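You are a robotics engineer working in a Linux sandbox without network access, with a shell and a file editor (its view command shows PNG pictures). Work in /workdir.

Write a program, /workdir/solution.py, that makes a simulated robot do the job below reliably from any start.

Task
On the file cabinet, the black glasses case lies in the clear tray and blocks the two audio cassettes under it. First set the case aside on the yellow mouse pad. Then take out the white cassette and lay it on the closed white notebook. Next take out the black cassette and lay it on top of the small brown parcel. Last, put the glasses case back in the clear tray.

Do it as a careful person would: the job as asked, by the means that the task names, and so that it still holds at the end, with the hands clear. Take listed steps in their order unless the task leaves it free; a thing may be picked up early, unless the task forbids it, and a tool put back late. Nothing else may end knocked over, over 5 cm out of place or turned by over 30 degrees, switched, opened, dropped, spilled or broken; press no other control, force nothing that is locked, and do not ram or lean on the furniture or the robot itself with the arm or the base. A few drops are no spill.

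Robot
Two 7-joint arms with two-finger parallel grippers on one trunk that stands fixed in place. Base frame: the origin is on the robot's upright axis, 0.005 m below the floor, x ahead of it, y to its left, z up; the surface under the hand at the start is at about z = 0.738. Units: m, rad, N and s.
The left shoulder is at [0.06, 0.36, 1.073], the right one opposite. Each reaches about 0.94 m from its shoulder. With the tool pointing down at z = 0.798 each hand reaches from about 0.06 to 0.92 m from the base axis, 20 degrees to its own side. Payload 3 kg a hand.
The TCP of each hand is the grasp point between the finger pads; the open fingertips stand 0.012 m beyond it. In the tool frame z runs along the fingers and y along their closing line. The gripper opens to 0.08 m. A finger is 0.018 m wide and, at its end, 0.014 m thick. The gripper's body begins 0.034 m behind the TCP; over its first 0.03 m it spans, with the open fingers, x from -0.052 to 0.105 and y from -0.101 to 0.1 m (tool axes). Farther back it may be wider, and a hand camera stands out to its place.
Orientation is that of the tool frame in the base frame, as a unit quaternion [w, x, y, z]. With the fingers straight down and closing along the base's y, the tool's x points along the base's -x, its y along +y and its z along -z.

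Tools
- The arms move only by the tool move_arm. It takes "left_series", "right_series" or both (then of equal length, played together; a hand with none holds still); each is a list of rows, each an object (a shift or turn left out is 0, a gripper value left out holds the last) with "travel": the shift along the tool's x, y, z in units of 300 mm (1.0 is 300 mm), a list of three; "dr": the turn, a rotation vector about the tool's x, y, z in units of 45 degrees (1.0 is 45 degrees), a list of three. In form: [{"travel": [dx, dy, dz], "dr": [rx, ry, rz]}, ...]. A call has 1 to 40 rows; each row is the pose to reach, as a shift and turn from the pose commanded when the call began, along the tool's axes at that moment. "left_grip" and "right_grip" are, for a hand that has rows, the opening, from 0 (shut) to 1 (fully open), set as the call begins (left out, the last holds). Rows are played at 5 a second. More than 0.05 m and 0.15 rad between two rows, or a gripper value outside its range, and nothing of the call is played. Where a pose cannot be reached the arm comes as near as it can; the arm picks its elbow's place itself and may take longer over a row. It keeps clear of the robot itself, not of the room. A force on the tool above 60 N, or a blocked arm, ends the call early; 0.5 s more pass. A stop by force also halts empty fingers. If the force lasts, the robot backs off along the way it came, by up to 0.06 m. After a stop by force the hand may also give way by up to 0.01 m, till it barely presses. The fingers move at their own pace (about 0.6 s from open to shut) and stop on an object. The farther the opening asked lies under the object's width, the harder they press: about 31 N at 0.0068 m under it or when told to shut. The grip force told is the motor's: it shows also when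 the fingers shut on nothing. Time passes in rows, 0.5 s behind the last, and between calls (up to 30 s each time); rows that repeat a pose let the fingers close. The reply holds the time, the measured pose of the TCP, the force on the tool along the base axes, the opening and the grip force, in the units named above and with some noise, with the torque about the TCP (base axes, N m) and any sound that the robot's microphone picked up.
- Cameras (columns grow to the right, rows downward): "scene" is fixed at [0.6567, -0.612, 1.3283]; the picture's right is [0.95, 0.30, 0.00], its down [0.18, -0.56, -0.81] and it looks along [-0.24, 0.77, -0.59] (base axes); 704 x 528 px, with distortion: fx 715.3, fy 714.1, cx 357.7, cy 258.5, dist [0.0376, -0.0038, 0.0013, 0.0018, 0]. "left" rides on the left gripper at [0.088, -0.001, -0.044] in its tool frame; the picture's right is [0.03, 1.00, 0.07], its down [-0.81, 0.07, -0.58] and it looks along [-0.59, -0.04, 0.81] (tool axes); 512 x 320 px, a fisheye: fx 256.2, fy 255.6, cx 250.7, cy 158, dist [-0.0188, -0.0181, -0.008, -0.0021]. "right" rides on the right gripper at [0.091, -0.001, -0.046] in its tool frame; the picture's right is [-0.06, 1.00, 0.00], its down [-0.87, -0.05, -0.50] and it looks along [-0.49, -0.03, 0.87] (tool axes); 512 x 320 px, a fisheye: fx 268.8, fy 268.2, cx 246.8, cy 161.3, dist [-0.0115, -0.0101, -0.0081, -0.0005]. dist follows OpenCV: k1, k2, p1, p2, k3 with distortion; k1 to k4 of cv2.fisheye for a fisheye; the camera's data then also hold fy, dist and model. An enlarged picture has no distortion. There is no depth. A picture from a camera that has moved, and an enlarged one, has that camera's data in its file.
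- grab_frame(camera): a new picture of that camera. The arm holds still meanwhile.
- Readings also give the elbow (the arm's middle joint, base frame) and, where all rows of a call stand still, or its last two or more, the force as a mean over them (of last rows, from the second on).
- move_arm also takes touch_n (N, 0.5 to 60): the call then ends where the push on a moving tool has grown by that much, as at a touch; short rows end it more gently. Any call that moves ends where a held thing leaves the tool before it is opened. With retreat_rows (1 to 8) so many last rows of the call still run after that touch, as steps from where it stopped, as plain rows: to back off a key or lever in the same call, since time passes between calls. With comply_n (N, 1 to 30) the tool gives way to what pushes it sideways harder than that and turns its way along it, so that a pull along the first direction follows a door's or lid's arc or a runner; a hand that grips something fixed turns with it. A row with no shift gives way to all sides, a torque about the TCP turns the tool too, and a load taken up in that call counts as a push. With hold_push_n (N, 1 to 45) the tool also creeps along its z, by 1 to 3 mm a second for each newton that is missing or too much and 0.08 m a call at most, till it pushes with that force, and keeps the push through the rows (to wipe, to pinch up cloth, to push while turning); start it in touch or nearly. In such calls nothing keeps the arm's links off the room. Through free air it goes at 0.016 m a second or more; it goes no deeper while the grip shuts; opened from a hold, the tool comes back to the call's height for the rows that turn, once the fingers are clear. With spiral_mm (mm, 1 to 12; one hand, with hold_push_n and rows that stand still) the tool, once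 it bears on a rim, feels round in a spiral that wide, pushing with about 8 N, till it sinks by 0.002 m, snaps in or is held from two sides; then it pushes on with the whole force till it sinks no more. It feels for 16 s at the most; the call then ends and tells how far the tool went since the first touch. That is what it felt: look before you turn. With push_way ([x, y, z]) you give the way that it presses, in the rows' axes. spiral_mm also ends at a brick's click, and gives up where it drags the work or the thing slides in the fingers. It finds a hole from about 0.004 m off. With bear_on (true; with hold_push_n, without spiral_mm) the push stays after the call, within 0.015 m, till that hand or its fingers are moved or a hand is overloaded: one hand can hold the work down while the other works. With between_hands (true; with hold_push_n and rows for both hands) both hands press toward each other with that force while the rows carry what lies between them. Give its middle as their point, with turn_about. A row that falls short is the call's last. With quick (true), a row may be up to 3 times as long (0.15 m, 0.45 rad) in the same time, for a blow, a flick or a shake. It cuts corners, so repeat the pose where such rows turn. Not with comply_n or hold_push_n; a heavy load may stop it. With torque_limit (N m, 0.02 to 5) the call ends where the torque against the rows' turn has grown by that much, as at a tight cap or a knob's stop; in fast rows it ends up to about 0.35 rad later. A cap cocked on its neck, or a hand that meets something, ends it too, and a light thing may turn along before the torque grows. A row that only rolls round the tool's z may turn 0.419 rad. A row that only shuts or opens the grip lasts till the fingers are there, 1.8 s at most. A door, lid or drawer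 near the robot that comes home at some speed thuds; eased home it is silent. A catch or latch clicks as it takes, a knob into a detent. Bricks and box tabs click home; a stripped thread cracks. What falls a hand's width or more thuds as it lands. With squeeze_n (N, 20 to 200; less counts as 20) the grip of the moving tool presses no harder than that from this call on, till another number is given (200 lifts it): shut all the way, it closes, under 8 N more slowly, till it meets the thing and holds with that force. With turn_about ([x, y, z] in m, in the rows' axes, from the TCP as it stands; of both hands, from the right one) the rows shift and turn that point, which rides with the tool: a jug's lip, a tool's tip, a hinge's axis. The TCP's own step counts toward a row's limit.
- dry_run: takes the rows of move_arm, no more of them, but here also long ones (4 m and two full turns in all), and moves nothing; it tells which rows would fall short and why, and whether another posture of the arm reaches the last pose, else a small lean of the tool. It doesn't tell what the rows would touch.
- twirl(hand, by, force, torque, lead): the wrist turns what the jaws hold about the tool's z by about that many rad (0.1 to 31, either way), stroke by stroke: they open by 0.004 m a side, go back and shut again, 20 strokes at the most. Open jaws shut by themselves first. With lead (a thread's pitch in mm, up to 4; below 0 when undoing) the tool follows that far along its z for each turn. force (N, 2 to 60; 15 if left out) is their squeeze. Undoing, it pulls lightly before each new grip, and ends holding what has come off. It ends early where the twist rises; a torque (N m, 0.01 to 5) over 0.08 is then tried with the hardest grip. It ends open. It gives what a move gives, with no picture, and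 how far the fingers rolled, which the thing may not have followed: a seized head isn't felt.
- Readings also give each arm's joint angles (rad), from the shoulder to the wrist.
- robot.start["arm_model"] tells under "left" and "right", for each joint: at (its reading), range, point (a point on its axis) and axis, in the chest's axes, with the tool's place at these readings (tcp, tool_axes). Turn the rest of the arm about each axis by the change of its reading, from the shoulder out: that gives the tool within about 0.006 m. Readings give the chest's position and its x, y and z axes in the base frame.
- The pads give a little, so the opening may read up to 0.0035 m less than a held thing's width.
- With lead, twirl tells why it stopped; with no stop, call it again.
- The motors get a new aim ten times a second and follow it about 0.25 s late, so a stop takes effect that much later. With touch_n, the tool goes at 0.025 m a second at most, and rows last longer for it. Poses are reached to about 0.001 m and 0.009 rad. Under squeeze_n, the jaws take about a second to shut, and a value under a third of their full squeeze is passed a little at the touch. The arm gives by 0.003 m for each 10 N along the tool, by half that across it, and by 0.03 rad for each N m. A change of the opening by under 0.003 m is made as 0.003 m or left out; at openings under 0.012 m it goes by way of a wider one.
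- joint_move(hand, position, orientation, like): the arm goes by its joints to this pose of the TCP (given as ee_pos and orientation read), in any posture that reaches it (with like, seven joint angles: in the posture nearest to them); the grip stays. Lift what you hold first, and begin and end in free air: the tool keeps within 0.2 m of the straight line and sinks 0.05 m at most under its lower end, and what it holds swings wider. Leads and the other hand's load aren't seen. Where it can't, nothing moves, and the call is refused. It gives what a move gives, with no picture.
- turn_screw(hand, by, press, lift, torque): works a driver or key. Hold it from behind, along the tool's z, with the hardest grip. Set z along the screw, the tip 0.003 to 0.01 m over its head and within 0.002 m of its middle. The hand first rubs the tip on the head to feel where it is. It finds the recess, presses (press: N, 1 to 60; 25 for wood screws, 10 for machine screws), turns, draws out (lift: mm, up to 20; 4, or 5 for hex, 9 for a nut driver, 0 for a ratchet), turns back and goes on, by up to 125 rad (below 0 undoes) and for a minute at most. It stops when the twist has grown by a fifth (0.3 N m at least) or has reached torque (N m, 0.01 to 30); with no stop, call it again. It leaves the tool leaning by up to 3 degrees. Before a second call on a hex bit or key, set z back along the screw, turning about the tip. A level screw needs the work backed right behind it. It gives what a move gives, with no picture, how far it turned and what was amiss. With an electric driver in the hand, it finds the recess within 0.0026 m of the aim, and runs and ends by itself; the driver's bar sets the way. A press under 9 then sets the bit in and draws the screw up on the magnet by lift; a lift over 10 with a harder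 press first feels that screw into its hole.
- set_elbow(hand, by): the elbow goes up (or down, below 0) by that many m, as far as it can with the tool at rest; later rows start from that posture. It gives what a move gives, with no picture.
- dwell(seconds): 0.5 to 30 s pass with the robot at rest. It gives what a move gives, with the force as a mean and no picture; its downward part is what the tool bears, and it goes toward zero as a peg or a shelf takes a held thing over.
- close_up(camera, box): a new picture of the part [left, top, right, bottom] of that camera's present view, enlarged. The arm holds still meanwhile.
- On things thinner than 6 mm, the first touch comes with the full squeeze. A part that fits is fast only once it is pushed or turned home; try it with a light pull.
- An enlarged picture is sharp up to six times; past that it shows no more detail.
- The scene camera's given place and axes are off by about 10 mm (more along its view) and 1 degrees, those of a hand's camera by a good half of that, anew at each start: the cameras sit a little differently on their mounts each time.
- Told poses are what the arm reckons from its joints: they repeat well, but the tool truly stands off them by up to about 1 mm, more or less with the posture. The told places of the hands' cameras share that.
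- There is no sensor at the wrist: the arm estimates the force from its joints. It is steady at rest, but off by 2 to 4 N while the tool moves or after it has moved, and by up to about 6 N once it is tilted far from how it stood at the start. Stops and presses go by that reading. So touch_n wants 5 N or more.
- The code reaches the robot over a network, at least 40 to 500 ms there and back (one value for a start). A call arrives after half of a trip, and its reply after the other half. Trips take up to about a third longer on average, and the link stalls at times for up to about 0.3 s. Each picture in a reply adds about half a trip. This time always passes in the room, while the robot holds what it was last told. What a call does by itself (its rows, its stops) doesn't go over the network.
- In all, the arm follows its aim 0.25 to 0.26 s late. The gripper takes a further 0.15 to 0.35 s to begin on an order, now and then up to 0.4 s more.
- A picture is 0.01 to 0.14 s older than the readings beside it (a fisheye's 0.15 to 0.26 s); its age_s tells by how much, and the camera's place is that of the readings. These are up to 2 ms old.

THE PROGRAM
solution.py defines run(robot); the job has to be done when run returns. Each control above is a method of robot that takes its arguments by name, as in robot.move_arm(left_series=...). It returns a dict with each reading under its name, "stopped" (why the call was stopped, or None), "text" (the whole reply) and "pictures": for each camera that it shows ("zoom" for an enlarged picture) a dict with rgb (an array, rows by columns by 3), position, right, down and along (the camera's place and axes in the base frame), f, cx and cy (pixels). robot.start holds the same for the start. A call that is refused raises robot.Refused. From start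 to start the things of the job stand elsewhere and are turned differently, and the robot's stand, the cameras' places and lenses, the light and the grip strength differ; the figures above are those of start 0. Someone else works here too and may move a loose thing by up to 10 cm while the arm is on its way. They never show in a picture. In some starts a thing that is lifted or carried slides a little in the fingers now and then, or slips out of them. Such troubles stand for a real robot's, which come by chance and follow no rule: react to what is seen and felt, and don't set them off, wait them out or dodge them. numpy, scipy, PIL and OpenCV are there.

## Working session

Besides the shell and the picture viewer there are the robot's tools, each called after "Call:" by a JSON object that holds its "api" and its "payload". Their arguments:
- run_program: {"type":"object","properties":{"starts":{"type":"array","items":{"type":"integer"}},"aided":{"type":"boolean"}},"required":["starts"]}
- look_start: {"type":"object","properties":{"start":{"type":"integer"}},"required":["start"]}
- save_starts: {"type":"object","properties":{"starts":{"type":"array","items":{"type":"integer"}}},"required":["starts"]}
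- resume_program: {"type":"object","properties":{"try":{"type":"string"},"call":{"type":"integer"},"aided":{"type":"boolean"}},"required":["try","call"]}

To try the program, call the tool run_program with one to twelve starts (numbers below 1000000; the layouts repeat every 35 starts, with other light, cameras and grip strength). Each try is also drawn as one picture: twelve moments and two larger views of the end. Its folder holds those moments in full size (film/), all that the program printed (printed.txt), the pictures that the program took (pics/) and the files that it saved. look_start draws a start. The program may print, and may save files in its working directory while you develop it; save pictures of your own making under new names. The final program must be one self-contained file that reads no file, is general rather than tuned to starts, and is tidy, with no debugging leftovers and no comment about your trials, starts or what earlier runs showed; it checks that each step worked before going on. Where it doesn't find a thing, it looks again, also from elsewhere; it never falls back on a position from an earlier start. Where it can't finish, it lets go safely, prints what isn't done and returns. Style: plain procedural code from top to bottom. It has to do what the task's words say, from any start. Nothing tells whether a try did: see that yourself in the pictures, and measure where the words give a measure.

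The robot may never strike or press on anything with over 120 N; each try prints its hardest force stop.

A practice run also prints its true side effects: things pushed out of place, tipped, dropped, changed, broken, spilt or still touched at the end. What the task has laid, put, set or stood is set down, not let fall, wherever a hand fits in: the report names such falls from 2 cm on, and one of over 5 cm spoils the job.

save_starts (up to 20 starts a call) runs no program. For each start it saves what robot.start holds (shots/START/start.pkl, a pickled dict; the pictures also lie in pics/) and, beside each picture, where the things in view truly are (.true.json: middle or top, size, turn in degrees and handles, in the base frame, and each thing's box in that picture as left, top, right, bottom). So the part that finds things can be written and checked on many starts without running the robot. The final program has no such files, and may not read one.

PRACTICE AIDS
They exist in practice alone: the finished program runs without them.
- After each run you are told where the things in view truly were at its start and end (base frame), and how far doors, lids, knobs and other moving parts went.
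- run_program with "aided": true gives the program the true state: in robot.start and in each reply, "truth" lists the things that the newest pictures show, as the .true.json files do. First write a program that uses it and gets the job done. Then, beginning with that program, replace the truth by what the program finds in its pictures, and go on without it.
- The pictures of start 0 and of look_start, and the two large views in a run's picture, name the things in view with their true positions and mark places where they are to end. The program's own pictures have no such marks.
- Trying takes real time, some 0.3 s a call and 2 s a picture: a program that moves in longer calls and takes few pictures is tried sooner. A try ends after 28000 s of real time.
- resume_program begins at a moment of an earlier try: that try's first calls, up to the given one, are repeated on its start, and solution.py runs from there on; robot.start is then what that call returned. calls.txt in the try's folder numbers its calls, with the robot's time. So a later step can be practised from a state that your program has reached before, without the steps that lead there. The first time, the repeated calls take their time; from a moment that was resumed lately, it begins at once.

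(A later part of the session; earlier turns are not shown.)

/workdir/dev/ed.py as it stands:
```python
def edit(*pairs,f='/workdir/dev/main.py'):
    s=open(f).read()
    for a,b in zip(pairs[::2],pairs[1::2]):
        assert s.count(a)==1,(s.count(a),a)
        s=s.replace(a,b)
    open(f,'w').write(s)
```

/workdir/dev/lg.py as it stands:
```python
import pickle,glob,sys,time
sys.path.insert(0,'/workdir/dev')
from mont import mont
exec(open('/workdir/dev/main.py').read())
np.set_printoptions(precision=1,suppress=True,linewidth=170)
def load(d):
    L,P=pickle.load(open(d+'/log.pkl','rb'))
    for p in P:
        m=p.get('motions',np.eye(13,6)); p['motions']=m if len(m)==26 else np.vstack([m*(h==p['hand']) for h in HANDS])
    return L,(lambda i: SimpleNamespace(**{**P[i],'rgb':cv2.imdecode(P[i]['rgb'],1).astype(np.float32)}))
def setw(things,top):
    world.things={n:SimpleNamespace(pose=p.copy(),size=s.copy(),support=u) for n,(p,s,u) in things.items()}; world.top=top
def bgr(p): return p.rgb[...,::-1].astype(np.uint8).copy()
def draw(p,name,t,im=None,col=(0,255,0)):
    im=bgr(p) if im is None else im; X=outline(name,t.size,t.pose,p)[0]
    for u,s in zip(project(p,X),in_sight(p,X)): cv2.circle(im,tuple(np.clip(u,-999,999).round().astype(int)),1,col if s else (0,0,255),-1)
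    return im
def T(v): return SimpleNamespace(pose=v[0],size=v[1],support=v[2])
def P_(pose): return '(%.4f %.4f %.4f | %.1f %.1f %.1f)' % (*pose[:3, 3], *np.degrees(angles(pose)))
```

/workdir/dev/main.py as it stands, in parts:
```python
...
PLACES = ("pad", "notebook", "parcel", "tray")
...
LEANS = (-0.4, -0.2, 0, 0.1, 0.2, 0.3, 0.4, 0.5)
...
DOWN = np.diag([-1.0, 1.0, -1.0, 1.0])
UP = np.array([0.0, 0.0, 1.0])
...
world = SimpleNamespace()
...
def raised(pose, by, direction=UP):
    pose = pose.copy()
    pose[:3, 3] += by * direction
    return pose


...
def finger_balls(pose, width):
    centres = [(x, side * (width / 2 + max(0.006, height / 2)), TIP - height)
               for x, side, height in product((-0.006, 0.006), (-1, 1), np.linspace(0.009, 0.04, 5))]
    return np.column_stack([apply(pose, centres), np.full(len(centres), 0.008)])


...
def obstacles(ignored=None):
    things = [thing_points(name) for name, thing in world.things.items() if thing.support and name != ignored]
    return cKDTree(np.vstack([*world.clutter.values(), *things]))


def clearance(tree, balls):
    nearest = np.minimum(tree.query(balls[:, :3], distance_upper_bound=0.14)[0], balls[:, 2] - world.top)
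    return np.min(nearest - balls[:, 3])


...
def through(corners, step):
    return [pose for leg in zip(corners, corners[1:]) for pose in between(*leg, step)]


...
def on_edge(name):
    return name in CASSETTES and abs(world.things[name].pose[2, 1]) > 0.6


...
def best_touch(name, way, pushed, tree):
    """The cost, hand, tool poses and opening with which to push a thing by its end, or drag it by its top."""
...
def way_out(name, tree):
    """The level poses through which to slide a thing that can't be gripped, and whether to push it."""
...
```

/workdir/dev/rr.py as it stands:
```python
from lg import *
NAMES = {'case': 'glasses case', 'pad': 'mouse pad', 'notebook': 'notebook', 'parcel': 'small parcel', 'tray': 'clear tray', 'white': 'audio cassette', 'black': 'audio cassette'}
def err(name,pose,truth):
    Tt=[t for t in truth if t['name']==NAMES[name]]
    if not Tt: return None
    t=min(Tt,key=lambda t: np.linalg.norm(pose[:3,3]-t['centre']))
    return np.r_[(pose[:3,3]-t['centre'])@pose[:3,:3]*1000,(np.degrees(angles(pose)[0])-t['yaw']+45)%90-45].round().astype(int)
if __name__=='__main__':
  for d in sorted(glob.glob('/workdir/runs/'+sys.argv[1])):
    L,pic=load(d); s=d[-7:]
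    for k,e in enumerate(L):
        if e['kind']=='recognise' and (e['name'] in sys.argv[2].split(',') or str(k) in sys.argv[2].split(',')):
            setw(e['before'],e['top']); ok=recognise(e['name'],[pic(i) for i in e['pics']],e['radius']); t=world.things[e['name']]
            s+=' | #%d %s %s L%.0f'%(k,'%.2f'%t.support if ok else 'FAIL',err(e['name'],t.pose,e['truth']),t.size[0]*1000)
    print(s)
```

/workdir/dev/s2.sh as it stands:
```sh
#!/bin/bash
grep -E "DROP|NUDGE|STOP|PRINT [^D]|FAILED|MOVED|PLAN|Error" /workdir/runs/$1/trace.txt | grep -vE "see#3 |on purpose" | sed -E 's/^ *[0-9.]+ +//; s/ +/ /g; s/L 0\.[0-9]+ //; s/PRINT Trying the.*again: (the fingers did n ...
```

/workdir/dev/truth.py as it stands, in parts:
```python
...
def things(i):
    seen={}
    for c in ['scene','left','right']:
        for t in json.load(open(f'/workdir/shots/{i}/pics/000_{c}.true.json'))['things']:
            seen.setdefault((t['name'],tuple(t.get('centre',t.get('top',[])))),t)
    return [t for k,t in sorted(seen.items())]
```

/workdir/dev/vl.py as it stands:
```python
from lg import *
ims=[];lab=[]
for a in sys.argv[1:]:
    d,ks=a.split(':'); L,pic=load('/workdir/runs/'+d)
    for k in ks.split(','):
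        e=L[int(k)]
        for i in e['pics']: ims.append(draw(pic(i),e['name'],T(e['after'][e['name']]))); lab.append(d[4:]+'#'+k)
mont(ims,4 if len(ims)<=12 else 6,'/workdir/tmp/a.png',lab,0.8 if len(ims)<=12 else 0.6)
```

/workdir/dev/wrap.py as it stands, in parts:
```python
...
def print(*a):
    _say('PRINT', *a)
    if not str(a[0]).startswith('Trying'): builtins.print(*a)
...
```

```bash
cd /workdir/dev; head -4 ../runs/047_start222/trace.txt | cut -c1-160; ./s2.sh 046_start213 | head -90
```

```text
 588.6 STOP joint_move [0.461, 1.501, 0.087, 0.101, -0.091, 1.548, 1.454] [ 0.46  1.    0.09  1.1  -0.09  1.05  1.45]
 588.6    -> [0.435, 0.92, 0.049, 1.141, -0.049, 1.091, 1.471] None 592.2
 623.0   see#2 black 1.00 (0.7685 0.0033 0.7823 | -123.6 -0.2 0.0) L 0.100  ERR [ 0 -1  0] yaw 0 tilt 0
 623.0   see#3 parcel 0.99 (0.7018 0.2167 0.7656 | -41.2 0.0 0.0) L 0.129  ERR [-1  0  1] yaw -0 tilt 0
PLAN#15 case pad right call 89 (.010 -.005 .002 | 180.0 -5.7 .0)  room .033 .055 finger .012 
DROP case call 100
see#17 case .95 (.685 -.068 .755 | -129.1 2.4 -12.0) MOVED .059 
PLAN#22 case pad left call 114 (.030 -.005 .000 | .0 .0 8.6)  room .014 .043 finger .009 
PLAN#35 white notebook right call 174 (.010 -.000 .010 | 180.0 -11.5 .0)  room .018 .039 finger .010 
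DROP white call 185
see#37 white .99 (.767 -.012 .760 | -136.3 -.3 54.3) MOVED .049 
PLAN#42 NONE white call 199
NUDGE 2 (.150 .000 .000 | -.0 .0 .0) push 
RETRY the fingertips did not come down where they should
PLAN#48 NONE white call 216
NUDGE 2 (.150 .000 .000 | -.0 .0 .0) push 
RETRY the fingertips did not come down where they should
see#52 parcel .98 (.848 .144 .761 | 13.8 .0 .0) MOVED .045 
PLAN#54 NONE white call 234
NUDGE 2 (.150 .000 .000 | .0 .0 .0) push 
RETRY the fingertips did not come down where they should
PLAN#60 NONE white call 251
NUDGE 2 (.140 .000 .000 | .0 .0 .0) push 
RETRY the fingertips did not come down where they should
PLAN#66 NONE white call 268
NUDGE 2 (.140 .000 .000 | -.0 .0 .0) push 
RETRY the fingertips did not come down where they should
PLAN#72 NONE white call 285
NUDGE 2 (.140 .000 .000 | -.0 .0 .0) push 
RETRY the fingertips did not come down where they should
PLAN#78 NONE white call 302
NUDGE 2 (.140 .000 .000 | -.0 .0 .0) push 
RETRY the fingertips did not come down where they should
PLAN#84 NONE white call 319
NUDGE 2 (.140 -.000 .000 | .0 .0 .0) push 
RETRY the fingertips did not come down where they should
PLAN#90 NONE white call 336
NUDGE 2 (.140 .000 .000 | -.0 .0 .0) push 
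RETRY the fingertips did not come down where they should
PLAN#96 NONE white call 353
NUDGE 2 (.140 -.000 .000 | -.0 .0 .0) push 
RETRY the fingertips did not come down where they should
PLAN#102 NONE white call 370
NUDGE 2 (.140 -.000 .000 | -.0 .0 .0) push 
RETRY the fingertips did not come down where they should
PLAN#108 NONE white call 387
NUDGE 2 (.140 .000 .000 | .0 .0 .0) push 
RETRY the fingertips did not come down where they should
PLAN#114 NONE white call 404
NUDGE 2 (.140 .000 .000 | .0 .0 .0) push 
RETRY the fingertips did not come down where they should
PLAN#120 NONE white call 421
NUDGE 2 (.140 .000 .000 | .0 .0 .0) push 
RETRY the fingertips did not come down where they should
PLAN#126 NONE white call 438
NUDGE 2 (.140 .000 .000 | .0 .0 .0) push 
RETRY the fingertips did not come down where they should
PRINT Beginning the step again: the white cassette could not be brought to the notebook
PLAN#134 NONE white call 473
NUDGE 2 (.140 .000 .000 | -.0 .0 .0) push 
RETRY the fingertips did not come down where they should
PLAN#140 NONE white call 490
NUDGE 2 (.140 -.000 .000 | -.0 .0 .0) push 
RETRY the fingertips did not come down where they should
PLAN#146 NONE white call 507
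NUDGE 2 (.140 .000 .000 | -.0 .0 .0) push 
RETRY the fingertips did not come down where they should
PLAN#152 NONE white call 524
NUDGE 2 (.140 .000 .000 | .0 .0 .0) push 
RETRY the fingertips did not come down where they should
PLAN#158 NONE white call 541
NUDGE 2 (.140 .000 .000 | -.0 .0 .0) push 
RETRY the fingertips did not come down where they should
PLAN#164 NONE white call 558
NUDGE 2 (.140 .000 .000 | .0 .0 .0) push 
RETRY the fingertips did not come down where they should
PLAN#170 NONE white call 575
NUDGE 2 (.140 .000 .000 | -.0 .0 .0) push 
RETRY the fingertips did not come down where they should
PLAN#176 NONE white call 592
NUDGE 2 (.140 .000 .000 | -.0 .0 .0) push 
RETRY the fingertips did not come down where they should
PLAN#182 NONE white call 609
NUDGE 2 (.140 .000 .000 | .0 .0 .0) push 
RETRY the fingertips did not come down where they should
PLAN#188 NONE white call 626
NUDGE 2 (.130 .000 .000 | .0 .0 .0) push 
RETRY the fingertips did not come down where they should
PLAN#194 NONE white call 643
NUDGE 2 (.130 .000 .000 | .0 .0 .0) push 
RETRY the fingertips did not come down where they should
PLAN#200 NONE white call 660
NUDGE 2 (.130 .000 .000 | -.0 .0 .0) push 
RETRY the fingertips did not come down where they should
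```

```bash
cd /workdir/dev; grep -A1 NUDGE ../runs/046_start213/trace.txt | grep feel | sed -E 's/.*\[(.*)\].*/\1/; s/ +/ /g' | tr '\n' ';' | cut -c1-600; ./s2.sh 046_start213 | sed -n '91,125p' | grep -vE "^NUDGE 2 \(.1[34]0|fingertips|NONE"; cat tv.py; python3 vl.py 046_start213:37,49
```

```text
-0.4 2.2 29.1; 0.9 -0.4 29.6; 0.1 -0.1 30.1; 1. -1. 29.9; 1.2 0.6 30.2; 0.5 -0.1 30.6; 1. -0.3 30.5;-0.3 1.4 31.2; 1.1 -0.7 30.8; 0.2 0.5 30.4; 0.6 0.6 30.7; 0.6 -0.7 30.9; 1.1 0.4 30.9;-0.4 1.3 31.1; 1.1 -0.3 30.7; 0.7 -0.9 29.6; 0.7 1.8 30.4; 1.7 -0.4 30.5;-0. 1.4 30.7; 0.7 -0.2 30.8;-1.4 0.3 30.2;-0.2 0.6 30.6; 0.3 -0.1 30.3;-0.6 0.3 14.4;-0.1 0.2 14.3;-0.1 0.8 14. ; 0. -0.2 14. ;0.2 0.3 3.6;0.8 0.2 0.6;
see#207 white .98 (.754 -.025 .739 | -141.1 -.4 3.3) MOVED .113 
see#211 tray .85 (.846 -.079 .755 | 40.3 .0 .0) MOVED .013 
NUDGE 7 (.114 .000 .000 | -.0 .0 .0) push 
PLAN#218 white notebook left call 713 (.000 .000 .009 | 180.0 .0 .0)  room .020 .033 finger .003 
PLAN#231 black white right call 765 (.020 -.000 .010 | 180.0 -11.5 .0)  room .012 .041 finger .006 
PLAN#240 black parcel left call 795 (.000 .000 .010 | 180.0 -11.5 .0)  room .047 .033 finger .003 
PLAN#253 case tray right call 846 (.020 -.005 .002 | 180.0 -11.5 .0)  room .049 .016 finger .006 
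DROP case call 857
see#255 case .91 (.692 -.060 .752 | 30.1 -.7 -11.2) MOVED .069 
PLAN#260 case tray right call 871 (-.040 -.005 .002 | .0 -5.7 .0)  room .030 .018 finger .003 
PLAN#267 case tray right call 885 (.040 -.005 .002 | 180.0 -5.7 .0)  room .032 .018 finger .002 
from rr import *
def top(n,r):
    im=np.full((400,400,3),255,np.uint8); c=world.things[n].pose; M=np.linalg.inv(frame(c[:3,3],angles(c)[0]))
    px=lambda P:(200+apply(M,P)[...,:2]*[1,-1]*700).astype(np.int32)
    for k,col in (('tray',(255,0,0)),('notebook',(0,160,0)),('parcel',(0,100,200)),('pad',(0,220,220)),('case',(0,0,0)),('white',(150,150,150)),('black',(60,60,60))):
        if world.things[k].support and k!=n:
            for p in px(thing_points(k)): cv2.circle(im,tuple(map(int,p)),1,col,-1)
    for p in px(np.vstack(list(world.clutter.values()))): cv2.circle(im,tuple(map(int,p)),1,(255,0,255),-1)
    box=np.array([[1,1,0],[1,-1,0],[-1,-1,0],[-1,1,0]])*world.things[n].size/2
    cv2.polylines(im,[px(apply(c,box))],True,(0,0,0),2)
    for q in r[1:]: cv2.polylines(im,[px(apply(q,box))],True,(0,0,255),1)
    return im
ims=[]
for a in sys.argv[1:]:
    d,ks=a.split(':'); L,pic=load('/workdir/runs/'+d)
    for k in ks.split(','):
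        e=L[int(k)]; t0=time.time()
        setw(e['things'],e['top']); world.clutter=e['clutter']; world.reading=e['reading']; world.failed_grips=[]; world.first_seen={p:world.things[p].pose for p in PLACES}; world.held=None; n=e['name']
        p=choose_plan(n,e['place'],-0.001); r=way_out(n,obstacles(n))[0]
        print(d,k,n,P_(world.things[n].pose),'top %.4f'%world.top,P_(p.grasp@DOWN) if p else 'none',len(r),r and P_(np.linalg.inv(r[0])@r[-1]),'%.1fs'%(time.time()-t0))
        im=top(n,r); cv2.putText(im,d[4:]+'#'+k,(5,20),0,0.6,(0,0,0),2); ims.append(im)
while len(ims)%3: ims.append(ims[0]*0)
cv2.imwrite('/workdir/tmp/a.png',np.vstack([np.hstack(ims[i:i+3]) for i in range(0,len(ims),3)]))
```

View /workdir/tmp/a.png

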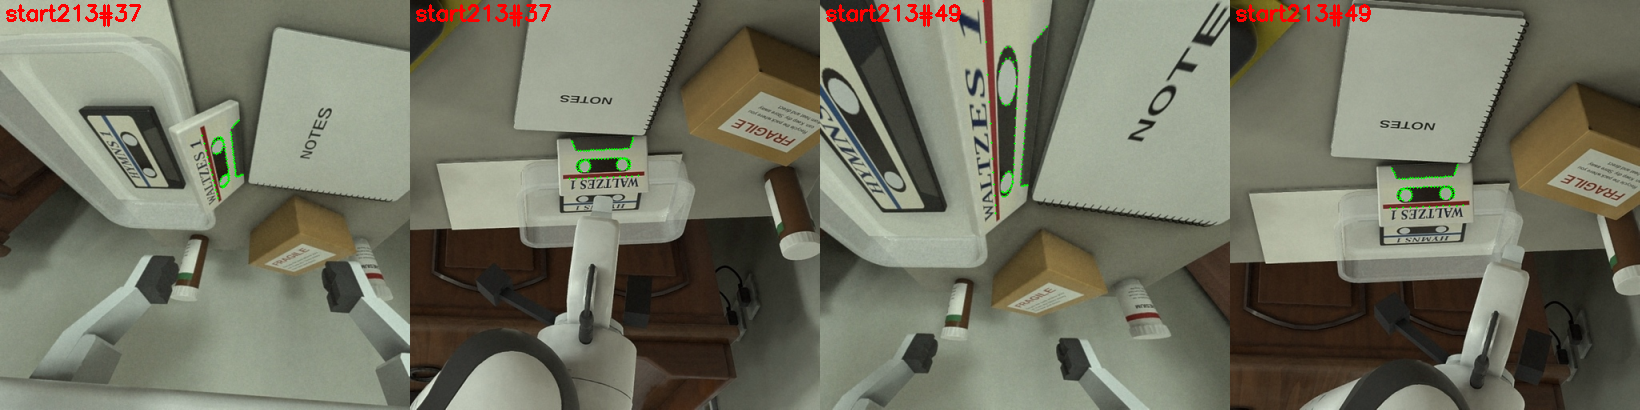

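```bash
cd /workdir/dev; python3 - <<'E'
from ed import edit
edit('''    for quarter, lean, aside in product(range(4), LEANS, (0,) if name == "case" or pushed else (0, -0.018, 0.018)):
        lengthwise = quarter % 2
        if pushed:
            spot = middle + (thing.size[0] / 2 + 0.016 + 0.018 * lengthwise) * behind - 0.01 * on_edge(name) * UP
''','''    asides = (0,) if name == "case" else (0, -0.006, 0.006, -0.011, 0.011) if pushed else (0, -0.018, 0.018)
    for quarter, lean, aside in product(range(4), LEANS, asides):
        lengthwise = quarter % 2
        if pushed:
            spot = middle + (thing.size[0] / 2 + 0.016 + 0.018 * lengthwise) * behind
            spot += aside * way[0][:3, 1] - 0.01 * on_edge(name) * UP
''','''        room = min(0, clearance(tree, np.vstack([finger_balls(pose, spread) for pose in poses])))
''','''        room = min(0, clearance(tree, np.vstack([finger_balls(pose, spread) for pose in poses])) - 0.002 * pushed)
''')
E
cat > t2.py <<'E'
from rr import *
for a in sys.argv[1:]:
    d,ks=a.split(':'); L,pic=load('/workdir/runs/'+d)
    for k in ks.split(','):
        e=L[int(k)]; t0=time.time()
        setw(e['things'],e['top']); world.clutter=e['clutter']; world.reading=e['reading']; world.failed_grips=[]; world.first_seen={p:world.things[p].pose for p in PLACES}; world.held=None; n=e['name']
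        tree=obstacles(n); way,pushed=way_out(n,tree); c,h,poses,s=best_touch(n,way,pushed,tree)
        print(a,k,c,h,P_(np.linalg.inv(way[0])@poses[0]@DOWN),s,[round(clearance(tree,finger_balls(p,s)),4) for p in through(poses,0.03)],[round(clearance(tree,finger_balls(raised(poses[0],z),s)),4) for z in (0,.01,.02,.03)],'%.1fs'%(time.time()-t0))
E
python3 t2.py 046_start213:42,60,120
```

```text
046_start213:42,60,120 42 11.673734013986651 left (-0.0660 -0.0110 -0.0243 | -0.0 22.9 0.0) 0.024 [np.float64(-0.0066), np.float64(-0.0059), np.float64(-0.006), np.float64(-0.0066), np.float64(-0.0065), np.float64(-0.0065)] [np.float64(-0.0066), np.float64(-0.005), np.float64(-0.0024), np.float64(0.0049)] 0.3s
046_start213:42,60,120 60 11.792200178700243 left (-0.0660 -0.0110 -0.0231 | 0.0 22.9 -0.0) 0.024 [np.float64(-0.0063), np.float64(-0.0073), np.float64(-0.0058), np.float64(-0.0076), np.float64(-0.0064)] [np.float64(-0.0067), np.float64(-0.0029), np.float64(-0.0006), np.float64(0.0051)] 0.2s
046_start213:42,60,120 120 9.810945461274539 left (-0.0660 -0.0110 -0.0224 | -180.0 -17.2 0.0) 0.024 [np.float64(-0.0052), np.float64(-0.005), np.float64(-0.005), np.float64(-0.0052), np.float64(-0.0044)] [np.float64(-0.0048), np.float64(-0.0016), np.float64(0.0018), np.float64(0.0064)] 0.2s
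```

```bash
cd /workdir/dev; python3 - <<'E'
from ed import edit
edit('(0, -0.006, 0.006, -0.011, 0.011) if pushed','(0, -0.008, 0.008, -0.016, 0.016) if pushed',
'''            spread, unsteady = 0.012 if lengthwise else 0.024, lengthwise != on_edge(name)
''','''            spread, unsteady = 0.012 if lengthwise else 0 if on_edge(name) else 0.024, lengthwise != on_edge(name)
''')
E
python3 t2.py 046_start213:42,60,120 | sed 's/np.float64//g'; grep -n "PLAN#42" ../runs/046_start213/trace.txt;  (cat main.py wrap.py; echo "RESUME=('046_start213',42)
def experiment():
    transfer('white', 'notebook')") > ../solution.py
```

```text
046_start213:42,60,120 42 3.162277566439556 left (-0.0660 -0.0160 -0.0243 | 180.0 -17.2 0.0) 0 [(0.0049), (0.0049), (0.0048), (0.0048), (0.0048), (0.0068)] [(0.0048), (0.0095), (0.014), (0.0173)] 0.3s
046_start213:42,60,120 60 3.1332145382832457 left (-0.0660 -0.0160 -0.0231 | -180.0 -17.2 0.0) 0 [(0.0059), (0.0061), (0.006), (0.0058), (0.0065)] [(0.0064), (0.011), (0.0147), (0.017)] 0.3s
046_start213:42,60,120 120 3.0677749836627224 left (-0.0660 -0.0160 -0.0224 | -180.0 -17.2 0.0) 0 [(0.0046), (0.0062), (0.0086), (0.0088), (0.0104)] [(0.0083), (0.0124), (0.0133), (0.0154)] 0.2s
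57: 332.1 PLAN#42 NONE white call 199
```

Call:
{"api": "resume_program", "payload": {"try": "046_start213", "call": 199, "aided": true}}

```text
start 213: the program ran to its end; ended at 524 s after 90 calls; force stops 0; side effects: none; picture: runs/048_start213/film.png
truly, at the start (base frame, m): glasses case middle [0.826, -0.072, 0.782], turned -137.0 degrees; mouse pad middle [0.479, -0.029, 0.733], turned -88.0 degrees; audio cassette middle [0.826, -0.072, 0.756], turned -137.0 degrees; notebook middle [0.668, 0.078, 0.737], turned -145.0 degrees; audio cassette middle [0.826, -0.072, 0.745], turned -137.0 degrees; small parcel middle [0.812, 0.17, 0.761], turned -166.0 degrees; clear tray middle [0.827, -0.071, 0.756], turned -47.0 degrees; succulent middle [0.61, -0.257, 0.784], turned -167.0 degrees; writing pad middle [0.799, -0.115, 0.733], turned -47.0 degrees; supplement bottle middle [0.764, 0.304, 0.778], turned -63.0 degrees
truly, at the end (base frame, m): glasses case middle [0.482, -0.026, 0.755], turned -92.0 degrees; mouse pad middle [0.477, -0.03, 0.733], turned -88.0 degrees; audio cassette middle [0.665, 0.077, 0.749], turned -145.0 degrees; notebook middle [0.668, 0.078, 0.737], turned -145.0 degrees; audio cassette middle [0.833, -0.083, 0.745], turned -136.0 degrees; small parcel middle [0.812, 0.17, 0.761], turned -166.0 degrees; clear tray middle [0.835, -0.084, 0.756], turned -46.0 degrees; fabric bundle middle [0.356, 0.693, 1.154], turned -49.0 degrees; fabric bundle middle [0.355, 0.695, 1.134], turned -45.0 degrees; fabric bundle middle [0.355, 0.695, 1.114], turned -47.0 degrees
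```

```bash
cd /workdir/dev; sed -n 57,76p ../runs/046_start213/trace.txt | grep -E "tight|feel|MOVED|PLAN" | cut -c1-120; ./s2.sh 048_start213; for r in 210 212 217 218 225 228; do echo "== $r"; ./s2.sh 046_start$r | grep -E "RETRY|NUDGE|FAILED|STOP" | cut -c1-70 | uniq -c | head -12; done
```

```text
 332.1 PLAN#42 NONE white call 199
 349.3   feel [-0.4  2.2 29.1]  the force on th
 361.5 PLAN#48 NONE white call 216
 379.1   feel [ 0.9 -0.4 29.6]  the force on th
 392.3   see#52 parcel 0.98 (0.8488 0.1447 0.7617 | 13.8 0.0 0.0) L 0.128 MOVED 0.045 ERR [1 1 1] yaw -0 tilt 0
 392.3 PLAN#54 NONE white call 234
PLAN#7 NONE white call 26
NUDGE 2 (.140 .000 .000 | .0 .0 .0) push 
see#8 white .98 (.735 -.040 .739 | -136.6 -.4 4.5) MOVED .101 
see#12 tray .89 (.835 -.081 .755 | 43.4 .0 .0) MOVED .014 
PLAN#13 NONE white call 45
NUDGE 7 (.088 .000 .000 | -.0 .0 .0) push 
PLAN#19 white notebook right call 63 (.000 .000 .009 | 180.0 .0 .0)  room .012 .045 finger .004 
== 210
      1 NUDGE 2 (-.001 -.035 .000 | -.0 .0 .0) drag 
      1 RETRY the fingertips did not come down where they should
      2 NUDGE 2 (-.000 -.035 .000 | -.0 .0 .0) drag 
      1 NUDGE 7 (.088 .000 .000 | .0 .0 .0) push 
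      1 RETRY 
      1 NUDGE 7 (.034 .019 .000 | 28.6 .0 .0) drag 
      1 RETRY 
      1 NUDGE 7 (-.038 .010 .000 | 28.6 .0 .0) drag 
== 212
      1 NUDGE 7 (-.085 -.022 .000 | 28.6 .0 .0) push 
== 217
      1 NUDGE 7 (-.000 -.039 .000 | .0 .0 .0) drag 
      1 RETRY the fingertips did not come down where they should
      1 NUDGE 2 (-.000 -.020 .000 | -.0 .0 .0) drag 
      1 NUDGE 7 (.006 .022 .000 | -.0 .0 .0) drag 
      1 NUDGE 7 (.000 .030 .000 | -57.3 .0 .0) drag 
== 218
      1 NUDGE 3 (.000 .022 .000 | -.7 .0 .0) drag 
      1 NUDGE drawn (.007 .016 .000 | 179.8 -.2 -.1)
      1 STOP call 325  6 (left hand): the held thing left the tool; the comman
      1 RETRY  6 (left hand): the held thing left the tool; the commanded pose
== 225
      1 NUDGE drawn (-.011 .015 .000 | -172.7 -.2 -.3)
      1 NUDGE drawn (.003 -.009 -.010 | -179.5 -.2 -.2)
      1 NUDGE 7 (-.020 .011 .000 | 28.6 .0 .0) drag 
== 228
      1 NUDGE 7 (.010 -.038 .000 | -.0 .0 .0) drag 
      1 STOP call 223  15 (right hand): the held thing left the tool; the comm
      1 RETRY  15 (right hand): the held thing left the tool; the commanded po
      1 NUDGE drawn (.014 .012 -.011 | -163.4 -.4 .4)
```

```bash
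cd /workdir/dev; cp main.py main_v13.py; awk 'length>120' main.py; python3 - <<'E'
import ast,re
s=open('main.py').read(); t=ast.parse(s)
names=[n.name for n in t.body if isinstance(n,(ast.FunctionDef,ast.ClassDef))]+[x.id for n in t.body if isinstance(n,ast.Assign) for tt in n.targets for x in ast.walk(tt) if isinstance(x,ast.Name)]
print([n for n in names if len(re.findall(r'\b'+n+r'\b',s))<2])
for f in [n for n in t.body if isinstance(n,ast.FunctionDef)]:
    st={x.id for x in ast.walk(f) if isinstance(x,ast.Name) and isinstance(x.ctx,ast.Store)}|{a.arg for a in f.args.args}; ld={x.id for x in ast.walk(f) if isinstance(x,ast.Name) and isinstance(x.ctx,ast.Load)}
    if st-ld-{'_'}: print(f.name,st-ld)
print(re.findall(r'open\(|truth|pickle|time\.|trial|earlier run|start \d',s))
E
wc -l main.py; cp main.py ../solution.py
```

```text
['run']
['open(', 'open(']
1318 main.py
```

Call:
{"api": "run_program", "payload": {"starts": [20,21,22,23,24,25,26,27,28,29]}}

```text
start 20: the program ran to its end; ended at 514 s after 366 calls; force stops 0; side effects: none; picture: runs/049_start20/film.png
truly, at the start (base frame, m): glasses case middle [0.78, -0.015, 0.781], turned -129.0 degrees; mouse pad middle [0.535, -0.05, 0.733], turned -39.0 degrees; audio cassette middle [0.78, -0.015, 0.756], turned -129.0 degrees; notebook middle [0.594, 0.108, 0.737], turned -112.0 degrees; audio cassette middle [0.78, -0.015, 0.745], turned -129.0 degrees; small parcel middle [0.689, 0.248, 0.761], turned -23.0 degrees; clear tray middle [0.78, -0.014, 0.756], turned -39.0 degrees; supplement bottle middle [0.708, 0.42, 0.784], turned -127.0 degrees; writing pad middle [0.759, -0.062, 0.733], turned -39.0 degrees; light bulb box middle [0.898, 0.194, 0.79], turned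 -116.0 degrees
truly, at the end (base frame, m): glasses case middle [0.793, -0.027, 0.759], turned -142.0 degrees; mouse pad middle [0.535, -0.05, 0.733], turned -39.0 degrees; audio cassette middle [0.591, 0.107, 0.749], turned 159.0 degrees; notebook middle [0.594, 0.108, 0.737], turned -112.0 degrees; audio cassette middle [0.691, 0.248, 0.796], turned 158.0 degrees; small parcel middle [0.691, 0.249, 0.761], turned -22.0 degrees; clear tray middle [0.789, -0.021, 0.756], turned -51.0 degrees; fabric bundle middle [0.266, 0.75, 1.154], turned -40.0 degrees; fabric bundle middle [0.265, 0.752, 1.134], turned -37.0 degrees; fabric bundle middle [0.265, 0.752, 1.114], turned -39.0 degrees
Trying the black cassette again: stopped in row 9 (left hand): the held thing left the tool; the commanded pose is now the measured one
Done: the cassettes lie on the notebook and the parcel, and the glasses case is back in the tray.

start 21: the program ran to its end; ended at 432 s after 285 calls; force stops 0; side effects: none; picture: runs/049_start21/film.png
truly, at the start (base frame, m): glasses case middle [0.677, -0.124, 0.775], turned -179.0 degrees; mouse pad middle [0.429, 0.079, 0.727], turned -10.0 degrees; audio cassette middle [0.678, -0.124, 0.75], turned -179.0 degrees; notebook middle [0.652, 0.118, 0.731], turned -178.0 degrees; audio cassette middle [0.678, -0.124, 0.739], turned -179.0 degrees; small parcel middle [0.812, 0.069, 0.755], turned -3.0 degrees; clear tray middle [0.677, -0.124, 0.749], turned -89.0 degrees; writing pad middle [0.628, -0.138, 0.727], turned -89.0 degrees; supplement bottle middle [0.867, -0.093, 0.778], turned -133.0 degrees; bundle of envelopes middle [0.646, -0.655, 0.779], turned -97.0 degrees
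truly, at the end (base frame, m): glasses case middle [0.678, -0.131, 0.753], turned -179.0 degrees; mouse pad middle [0.429, 0.079, 0.727], turned -10.0 degrees; audio cassette middle [0.648, 0.118, 0.743], turned -178.0 degrees; notebook middle [0.652, 0.118, 0.731], turned -178.0 degrees; audio cassette middle [0.814, 0.069, 0.791], turned 177.0 degrees; small parcel middle [0.812, 0.069, 0.755], turned -3.0 degrees; clear tray middle [0.679, -0.124, 0.749], turned -89.0 degrees
Done: the cassettes lie on the notebook and the parcel, and the glasses case is back in the tray.

start 22: the program ran to its end; ended at 428 s after 320 calls; force stops 0; side effects: none; picture: runs/049_start22/film.png
truly, at the start (base frame, m): glasses case middle [0.826, -0.044, 0.779], turned -136.0 degrees; mouse pad middle [0.578, -0.046, 0.733], turned -46.0 degrees; audio cassette middle [0.826, -0.044, 0.755], turned -136.0 degrees; notebook middle [0.651, 0.095, 0.737], turned -149.0 degrees; audio cassette middle [0.826, -0.044, 0.744], turned -136.0 degrees; small parcel middle [0.756, 0.23, 0.761], turned -55.0 degrees; clear tray middle [0.824, -0.046, 0.754], turned -46.0 degrees; writing pad middle [0.799, -0.088, 0.733], turned -46.0 degrees; supplement bottle middle [0.92, 0.307, 0.784], turned -101.0 degrees; conditioner bottle flip lid middle [1.02, 0.121, 0.931], turned to -0.0 degrees (shut 0.0, open 150.0); conditioner bottle middle [1.02, 0.121, 0.828], turned -63.0 degrees
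truly, at the end (base frame, m): glasses case middle [0.829, -0.052, 0.758], turned -137.0 degrees; mouse pad middle [0.578, -0.046, 0.733], turned -46.0 degrees; audio cassette middle [0.647, 0.094, 0.749], turned -58.0 degrees; notebook middle [0.651, 0.095, 0.737], turned -149.0 degrees; audio cassette middle [0.757, 0.23, 0.797], turned -56.0 degrees; small parcel middle [0.756, 0.23, 0.761], turned -55.0 degrees; clear tray middle [0.825, -0.046, 0.754], turned -46.0 degrees
truly, parts that move: conditioner bottle flip lid turns from 0 (shut) to 150 (open) degrees: -0 at the start, -0 to -0 on the way, -0 at the end
Done: the cassettes lie on the notebook and the parcel, and the glasses case is back in the tray.

start 23: the program ran to its end; ended at 515 s after 322 calls; force stops 0; side effects: none; picture: runs/049_start23/film.png
truly, at the start (base frame, m): glasses case middle [0.811, -0.159, 0.777], turned -141.0 degrees; mouse pad middle [0.564, -0.139, 0.729], turned -51.0 degrees; audio cassette middle [0.811, -0.159, 0.752], turned -141.0 degrees; notebook middle [0.642, 0.0, 0.734], turned -148.0 degrees; audio cassette middle [0.811, -0.159, 0.741], turned -141.0 degrees; small parcel middle [0.787, 0.12, 0.758], turned -48.0 degrees; clear tray middle [0.811, -0.159, 0.752], turned -51.0 degrees; writing pad middle [0.78, -0.2, 0.73], turned -51.0 degrees
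truly, at the end (base frame, m): glasses case middle [0.813, -0.165, 0.755], turned -141.0 degrees; mouse pad middle [0.564, -0.139, 0.729], turned -51.0 degrees; audio cassette middle [0.638, -0.001, 0.746], turned 123.0 degrees; notebook middle [0.642, 0.0, 0.734], turned -148.0 degrees; audio cassette middle [0.788, 0.119, 0.793], turned 132.0 degrees; small parcel middle [0.787, 0.12, 0.758], turned -48.0 degrees; clear tray middle [0.811, -0.159, 0.752], turned -51.0 degrees
Done: the cassettes lie on the notebook and the parcel, and the glasses case is back in the tray.

start 24: the program ran to its end; ended at 382 s after 291 calls; force stops 0; side effects: none; picture: runs/049_start24/film.png
truly, at the start (base frame, m): glasses case middle [0.763, -0.073, 0.773], turned -130.0 degrees; mouse pad middle [0.517, -0.101, 0.725], turned -40.0 degrees; audio cassette middle [0.763, -0.073, 0.748], turned -130.0 degrees; notebook middle [0.58, 0.067, 0.729], turned -129.0 degrees; audio cassette middle [0.763, -0.073, 0.737], turned -130.0 degrees; small parcel middle [0.687, 0.204, 0.753], turned -46.0 degrees; clear tray middle [0.763, -0.073, 0.747], turned -40.0 degrees; supplement bottle middle [0.779, 0.331, 0.77], turned -63.0 degrees; writing pad middle [0.741, -0.12, 0.725], turned -40.0 degrees; supplement bottle middle [0.879, 0.162, 0.776], turned 57.0 degrees; supplement bottle middle [0.94, 0.064, 0.776], turned -108.0 degrees
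truly, at the end (base frame, m): glasses case middle [0.764, -0.075, 0.751], turned -130.0 degrees; mouse pad middle [0.517, -0.101, 0.725], turned -40.0 degrees; audio cassette middle [0.578, 0.066, 0.741], turned 141.0 degrees; notebook middle [0.581, 0.067, 0.729], turned -129.0 degrees; audio cassette middle [0.687, 0.203, 0.789], turned -136.0 degrees; small parcel middle [0.687, 0.204, 0.753], turned -46.0 degrees; clear tray middle [0.763, -0.073, 0.747], turned -40.0 degrees; fabric bundle middle [0.269, 0.706, 1.146], turned -42.0 degrees; fabric bundle middle [0.269, 0.708, 1.126], turned -39.0 degrees; fabric bundle middle [0.269, 0.707, 1.106], turned -40.0 degrees
Done: the cassettes lie on the notebook and the parcel, and the glasses case is back in the tray.

start 25: the program ran to its end; ended at 585 s after 318 calls; force stops 0; side effects: none; picture: runs/049_start25/film.png
truly, at the start (base frame, m): glasses case middle [0.774, -0.013, 0.781], turned -133.0 degrees; mouse pad middle [0.459, -0.018, 0.732], turned -67.0 degrees; audio cassette middle [0.775, -0.013, 0.755], turned -133.0 degrees; notebook middle [0.625, 0.172, 0.737], turned -65.0 degrees; audio cassette middle [0.775, -0.013, 0.744], turned -133.0 degrees; small parcel middle [0.732, 0.352, 0.761], turned 144.0 degrees; clear tray middle [0.775, -0.012, 0.755], turned -43.0 degrees; supplement bottle middle [0.604, -0.206, 0.784], turned 47.0 degrees; writing pad middle [0.75, -0.059, 0.733], turned -43.0 degrees
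truly, at the end (base frame, m): glasses case middle [0.781, -0.017, 0.759], turned -132.0 degrees; mouse pad middle [0.459, -0.018, 0.732], turned -67.0 degrees; audio cassette middle [0.625, 0.169, 0.749], turned -155.0 degrees; notebook middle [0.625, 0.172, 0.737], turned -65.0 degrees; audio cassette middle [0.732, 0.352, 0.796], turned 144.0 degrees; small parcel middle [0.733, 0.352, 0.761], turned 144.0 degrees; clear tray middle [0.775, -0.012, 0.755], turned -43.0 degrees; fabric bundle middle [0.266, 0.733, 1.154], turned -45.0 degrees; fabric bundle middle [0.266, 0.735, 1.134], turned -41.0 degrees; fabric bundle middle [0.266, 0.735, 1.114], turned -43.0 degrees
Done: the cassettes lie on the notebook and the parcel, and the glasses case is back in the tray.

start 26: the program ran to its end; ended at 450 s after 321 calls; force stops 0; side effects: none; picture: runs/049_start26/film.png
truly, at the start (base frame, m): glasses case middle [0.894, -0.139, 0.787], turned -141.0 degrees; mouse pad middle [0.529, -0.105, 0.739], turned 25.0 degrees; audio cassette middle [0.894, -0.139, 0.762], turned -141.0 degrees; notebook middle [0.741, 0.025, 0.744], turned -123.0 degrees; audio cassette middle [0.894, -0.139, 0.751], turned -141.0 degrees; small parcel middle [0.876, 0.192, 0.767], turned 123.0 degrees; clear tray middle [0.894, -0.139, 0.761], turned -51.0 degrees; writing pad middle [0.863, -0.18, 0.739], turned -51.0 degrees
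truly, at the end (base frame, m): glasses case middle [0.895, -0.139, 0.765], turned -141.0 degrees; mouse pad middle [0.529, -0.105, 0.739], turned 25.0 degrees; audio cassette middle [0.74, 0.024, 0.756], turned 146.0 degrees; notebook middle [0.742, 0.026, 0.744], turned -123.0 degrees; audio cassette middle [0.877, 0.193, 0.803], turned 139.0 degrees; small parcel middle [0.876, 0.192, 0.767], turned 123.0 degrees; clear tray middle [0.895, -0.138, 0.761], turned -51.0 degrees; fabric bundle middle [0.46, 0.641, 1.16], turned -53.0 degrees; fabric bundle middle [0.46, 0.643, 1.14], turned -50.0 degrees; fabric bundle middle [0.46, 0.642, 1.12], turned -51.0 degrees; fabric bundle middle [0.36, 0.766, 1.16], turned -53.0 degrees; fabric bundle middle [0.359, 0.767, 1.14], turned -54.0 degrees; fabric bundle middle [0.359, 0.766, 1.12], turned -50.0 degrees
Done: the cassettes lie on the notebook and the parcel, and the glasses case is back in the tray.

start 27: the program ran to its end; ended at 511 s after 322 calls; force stops 0; side effects: none; picture: runs/049_start27/film.png
truly, at the start (base frame, m): glasses case middle [0.85, 0.037, 0.793], turned -133.0 degrees; mouse pad middle [0.535, 0.009, 0.744], turned 63.0 degrees; audio cassette middle [0.85, 0.037, 0.767], turned -133.0 degrees; notebook middle [0.671, 0.168, 0.749], turned -137.0 degrees; audio cassette middle [0.85, 0.037, 0.756], turned -133.0 degrees; small parcel middle [0.778, 0.333, 0.773], turned 91.0 degrees; clear tray middle [0.851, 0.038, 0.767], turned -43.0 degrees; shampoo pump bottle pump middle [0.684, -0.192, 0.941], slid to -0.0 (shut 0.0, open 0.013); shampoo pump bottle middle [0.681, -0.182, 0.831], turned 108.0 degrees; writing pad middle [0.825, -0.008, 0.745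], turned -43.0 degrees
truly, at the end (base frame, m): glasses case middle [0.851, 0.04, 0.771], turned -136.0 degrees; mouse pad middle [0.532, 0.01, 0.744], turned 61.0 degrees; audio cassette middle [0.668, 0.166, 0.76], turned 148.0 degrees; notebook middle [0.671, 0.169, 0.749], turned -137.0 degrees; audio cassette middle [0.781, 0.332, 0.808], turned 91.0 degrees; small parcel middle [0.778, 0.333, 0.773], turned 91.0 degrees; clear tray middle [0.843, 0.045, 0.767], turned -43.0 degrees; shampoo pump bottle pump middle [0.684, -0.192, 0.941], slid to -0.0 (shut 0.0, open 0.013)
truly, parts that move: shampoo pump bottle pump slides from 0 (shut) to 13 (open) mm: -0 at the start, -0 to -0 on the way, -0 at the end
Done: the cassettes lie on the notebook and the parcel, and the glasses case is back in the tray.

start 28: the program ran to its end; ended at 418 s after 290 calls; force stops 0; side effects: none; picture: runs/049_start28/film.png
truly, at the start (base frame, m): glasses case middle [0.734, 0.024, 0.788], turned -129.0 degrees; mouse pad middle [0.489, -0.01, 0.739], turned -39.0 degrees; audio cassette middle [0.735, 0.024, 0.762], turned -129.0 degrees; notebook middle [0.532, 0.143, 0.744], turned -125.0 degrees; audio cassette middle [0.735, 0.024, 0.751], turned -129.0 degrees; small parcel middle [0.632, 0.284, 0.767], turned -36.0 degrees; clear tray middle [0.735, 0.025, 0.762], turned -39.0 degrees; writing pad middle [0.713, -0.023, 0.74], turned -39.0 degrees; supplement bottle middle [0.692, 0.482, 0.79], turned -128.0 degrees; supplement bottle middle [0.797, 0.327, 0.784], turned 178.0 degrees
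truly, at the end (base frame, m): glasses case middle [0.741, 0.019, 0.766], turned -129.0 degrees; mouse pad middle [0.489, -0.01, 0.739], turned -39.0 degrees; audio cassette middle [0.531, 0.14, 0.756], turned 145.0 degrees; notebook middle [0.532, 0.143, 0.744], turned -125.0 degrees; audio cassette middle [0.633, 0.283, 0.803], turned 144.0 degrees; small parcel middle [0.632, 0.284, 0.767], turned -36.0 degrees; clear tray middle [0.735, 0.025, 0.762], turned -39.0 degrees
Done: the cassettes lie on the notebook and the parcel, and the glasses case is back in the tray.

start 29: the program ran to its end; ended at 445 s after 293 calls; force stops 0; side effects: none; picture: runs/049_start29/film.png
truly, at the start (base frame, m): glasses case middle [0.732, -0.059, 0.785], turned -135.0 degrees; mouse pad middle [0.485, -0.068, 0.737], turned -45.0 degrees; audio cassette middle [0.732, -0.059, 0.76], turned -135.0 degrees; notebook middle [0.601, 0.068, 0.742], turned -51.0 degrees; audio cassette middle [0.732, -0.059, 0.749], turned -135.0 degrees; small parcel middle [0.728, 0.225, 0.765], turned 107.0 degrees; clear tray middle [0.732, -0.059, 0.759], turned -45.0 degrees; writing pad middle [0.706, -0.104, 0.737], turned -45.0 degrees
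truly, at the end (base frame, m): glasses case middle [0.735, -0.064, 0.763], turned -135.0 degrees; mouse pad middle [0.485, -0.068, 0.737], turned -45.0 degrees; audio cassette middle [0.602, 0.067, 0.754], turned -141.0 degrees; notebook middle [0.601, 0.069, 0.742], turned -51.0 degrees; audio cassette middle [0.728, 0.225, 0.801], turned 107.0 degrees; small parcel middle [0.728, 0.225, 0.765], turned 107.0 degrees; clear tray middle [0.732, -0.059, 0.759], turned -45.0 degrees; fabric bundle middle [0.345, 0.714, 1.158], turned -47.0 degrees; fabric bundle middle [0.345, 0.716, 1.138], turned -43.0 degrees; fabric bundle middle [0.344, 0.715, 1.118], turned -45.0 degrees
Done: the cassettes lie on the notebook and the parcel, and the glasses case is back in the tray.
```

Call:
{"api": "run_program", "payload": {"starts": [30,31,32,33,34]}}

```text
start 30: the program ran to its end; ended at 541 s after 296 calls; force stops 0; side effects: none; picture: runs/050_start30/film.png
truly, at the start (base frame, m): glasses case middle [0.692, -0.023, 0.773], turned -137.0 degrees; mouse pad middle [0.445, -0.023, 0.726], turned -47.0 degrees; audio cassette middle [0.692, -0.023, 0.748], turned -137.0 degrees; notebook middle [0.531, 0.135, 0.73], turned -141.0 degrees; audio cassette middle [0.692, -0.023, 0.737], turned -137.0 degrees; small parcel middle [0.648, 0.26, 0.754], turned -44.0 degrees; clear tray middle [0.691, -0.025, 0.747], turned -47.0 degrees; writing pad middle [0.665, -0.067, 0.726], turned -47.0 degrees; succulent middle [0.863, 0.15, 0.777], turned 49.0 degrees
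truly, at the end (base frame, m): glasses case middle [0.695, -0.032, 0.751], turned -137.0 degrees; mouse pad middle [0.445, -0.023, 0.726], turned -47.0 degrees; audio cassette middle [0.529, 0.134, 0.742], turned 130.0 degrees; notebook middle [0.531, 0.135, 0.73], turned -141.0 degrees; audio cassette middle [0.648, 0.26, 0.79], turned 135.0 degrees; small parcel middle [0.648, 0.26, 0.754], turned -44.0 degrees; clear tray middle [0.691, -0.025, 0.747], turned -47.0 degrees
Done: the cassettes lie on the notebook and the parcel, and the glasses case is back in the tray.

start 31: the program ran to its end; ended at 428 s after 295 calls; force stops 0; side effects: none; picture: runs/050_start31/film.png
truly, at the start (base frame, m): glasses case middle [0.823, 0.084, 0.784], turned -135.0 degrees; mouse pad middle [0.466, 0.077, 0.737], turned -99.0 degrees; audio cassette middle [0.823, 0.085, 0.759], turned -135.0 degrees; notebook middle [0.667, 0.205, 0.741], turned -132.0 degrees; audio cassette middle [0.823, 0.085, 0.748], turned -135.0 degrees; small parcel middle [0.748, 0.35, 0.765], turned -32.0 degrees; clear tray middle [0.823, 0.084, 0.759], turned -45.0 degrees; supplement bottle middle [0.55, -0.157, 0.782], turned -120.0 degrees; supplement bottle middle [0.595, -0.025, 0.782], turned -4.0 degrees; supplement bottle middle [0.681, -0.129, 0.782], turned -17.0 degrees; writing pad middle [0.798, 0.04, 0.737], turned -45.0 degrees
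truly, at the end (base frame, m): glasses case middle [0.828, 0.078, 0.762], turned -135.0 degrees; mouse pad middle [0.47, 0.076, 0.737], turned -100.0 degrees; audio cassette middle [0.665, 0.203, 0.753], turned 138.0 degrees; notebook middle [0.667, 0.205, 0.741], turned -132.0 degrees; audio cassette middle [0.749, 0.35, 0.801], turned 147.0 degrees; small parcel middle [0.748, 0.35, 0.765], turned -32.0 degrees; clear tray middle [0.824, 0.084, 0.759], turned -44.0 degrees
Done: the cassettes lie on the notebook and the parcel, and the glasses case is back in the tray.

start 32: the program ran to its end; ended at 559 s after 373 calls; force stops 0; side effects: none; picture: runs/050_start32/film.png
truly, at the start (base frame, m): glasses case middle [0.867, -0.103, 0.781], turned -134.0 degrees; mouse pad middle [0.62, -0.116, 0.734], turned -44.0 degrees; audio cassette middle [0.867, -0.103, 0.757], turned -134.0 degrees; notebook middle [0.676, 0.032, 0.739], turned -143.0 degrees; audio cassette middle [0.867, -0.103, 0.746], turned -134.0 degrees; small parcel middle [0.804, 0.178, 0.763], turned -53.0 degrees; clear tray middle [0.866, -0.105, 0.756], turned -44.0 degrees; writing pad middle [0.842, -0.148, 0.735], turned -44.0 degrees
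truly, at the end (base frame, m): glasses case middle [0.867, -0.108, 0.759], turned -139.0 degrees; mouse pad middle [0.62, -0.116, 0.734], turned -44.0 degrees; audio cassette middle [0.674, 0.032, 0.751], turned 128.0 degrees; notebook middle [0.676, 0.032, 0.739], turned -143.0 degrees; audio cassette middle [0.805, 0.177, 0.798], turned 127.0 degrees; small parcel middle [0.804, 0.178, 0.763], turned -53.0 degrees; clear tray middle [0.862, -0.108, 0.756], turned -45.0 degrees; fabric bundle middle [0.423, 0.707, 1.116], turned -44.0 degrees
Done: the cassettes lie on the notebook and the parcel, and the glasses case is back in the tray.

start 33: the program ran to its end; ended at 425 s after 324 calls; force stops 0; side effects: none; picture: runs/050_start33/film.png
truly, at the start (base frame, m): glasses case middle [0.811, -0.07, 0.78], turned -131.0 degrees; mouse pad middle [0.565, -0.094, 0.731], turned -41.0 degrees; audio cassette middle [0.811, -0.07, 0.754], turned -131.0 degrees; notebook middle [0.628, 0.069, 0.736], turned -128.0 degrees; audio cassette middle [0.811, -0.07, 0.743], turned -131.0 degrees; small parcel middle [0.727, 0.206, 0.76], turned -25.0 degrees; clear tray middle [0.811, -0.07, 0.754], turned -41.0 degrees; writing pad middle [0.788, -0.117, 0.732], turned -41.0 degrees
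truly, at the end (base frame, m): glasses case middle [0.814, -0.074, 0.758], turned -131.0 degrees; mouse pad middle [0.565, -0.094, 0.731], turned -41.0 degrees; audio cassette middle [0.627, 0.068, 0.748], turned 142.0 degrees; notebook middle [0.629, 0.069, 0.736], turned -128.0 degrees; audio cassette middle [0.729, 0.205, 0.795], turned 155.0 degrees; small parcel middle [0.727, 0.206, 0.76], turned -25.0 degrees; clear tray middle [0.81, -0.069, 0.754], turned -41.0 degrees; fabric bundle middle [0.33, 0.716, 1.153], turned -43.0 degrees; fabric bundle middle [0.33, 0.718, 1.133], turned -40.0 degrees; fabric bundle middle [0.329, 0.718, 1.113], turned -41.0 degrees
Done: the cassettes lie on the notebook and the parcel, and the glasses case is back in the tray.

start 34: the program ran to its end; ended at 427 s after 293 calls; force stops 0; side effects: none; picture: runs/050_start34/film.png
truly, at the start (base frame, m): glasses case middle [0.739, -0.069, 0.779], turned -140.0 degrees; mouse pad middle [0.492, -0.055, 0.731], turned -50.0 degrees; audio cassette middle [0.739, -0.069, 0.754], turned -140.0 degrees; notebook middle [0.579, 0.097, 0.735], turned -142.0 degrees; audio cassette middle [0.739, -0.069, 0.743], turned -140.0 degrees; small parcel middle [0.704, 0.21, 0.759], turned -58.0 degrees; clear tray middle [0.738, -0.07, 0.753], turned -50.0 degrees; writing pad middle [0.709, -0.111, 0.731], turned -50.0 degrees
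truly, at the end (base frame, m): glasses case middle [0.742, -0.074, 0.757], turned -140.0 degrees; mouse pad middle [0.492, -0.055, 0.731], turned -50.0 degrees; audio cassette middle [0.576, 0.096, 0.747], turned -52.0 degrees; notebook middle [0.579, 0.097, 0.735], turned -142.0 degrees; audio cassette middle [0.704, 0.21, 0.795], turned -58.0 degrees; small parcel middle [0.704, 0.21, 0.759], turned -58.0 degrees; clear tray middle [0.738, -0.07, 0.753], turned -50.0 degrees
Done: the cassettes lie on the notebook and the parcel, and the glasses case is back in the tray.
```

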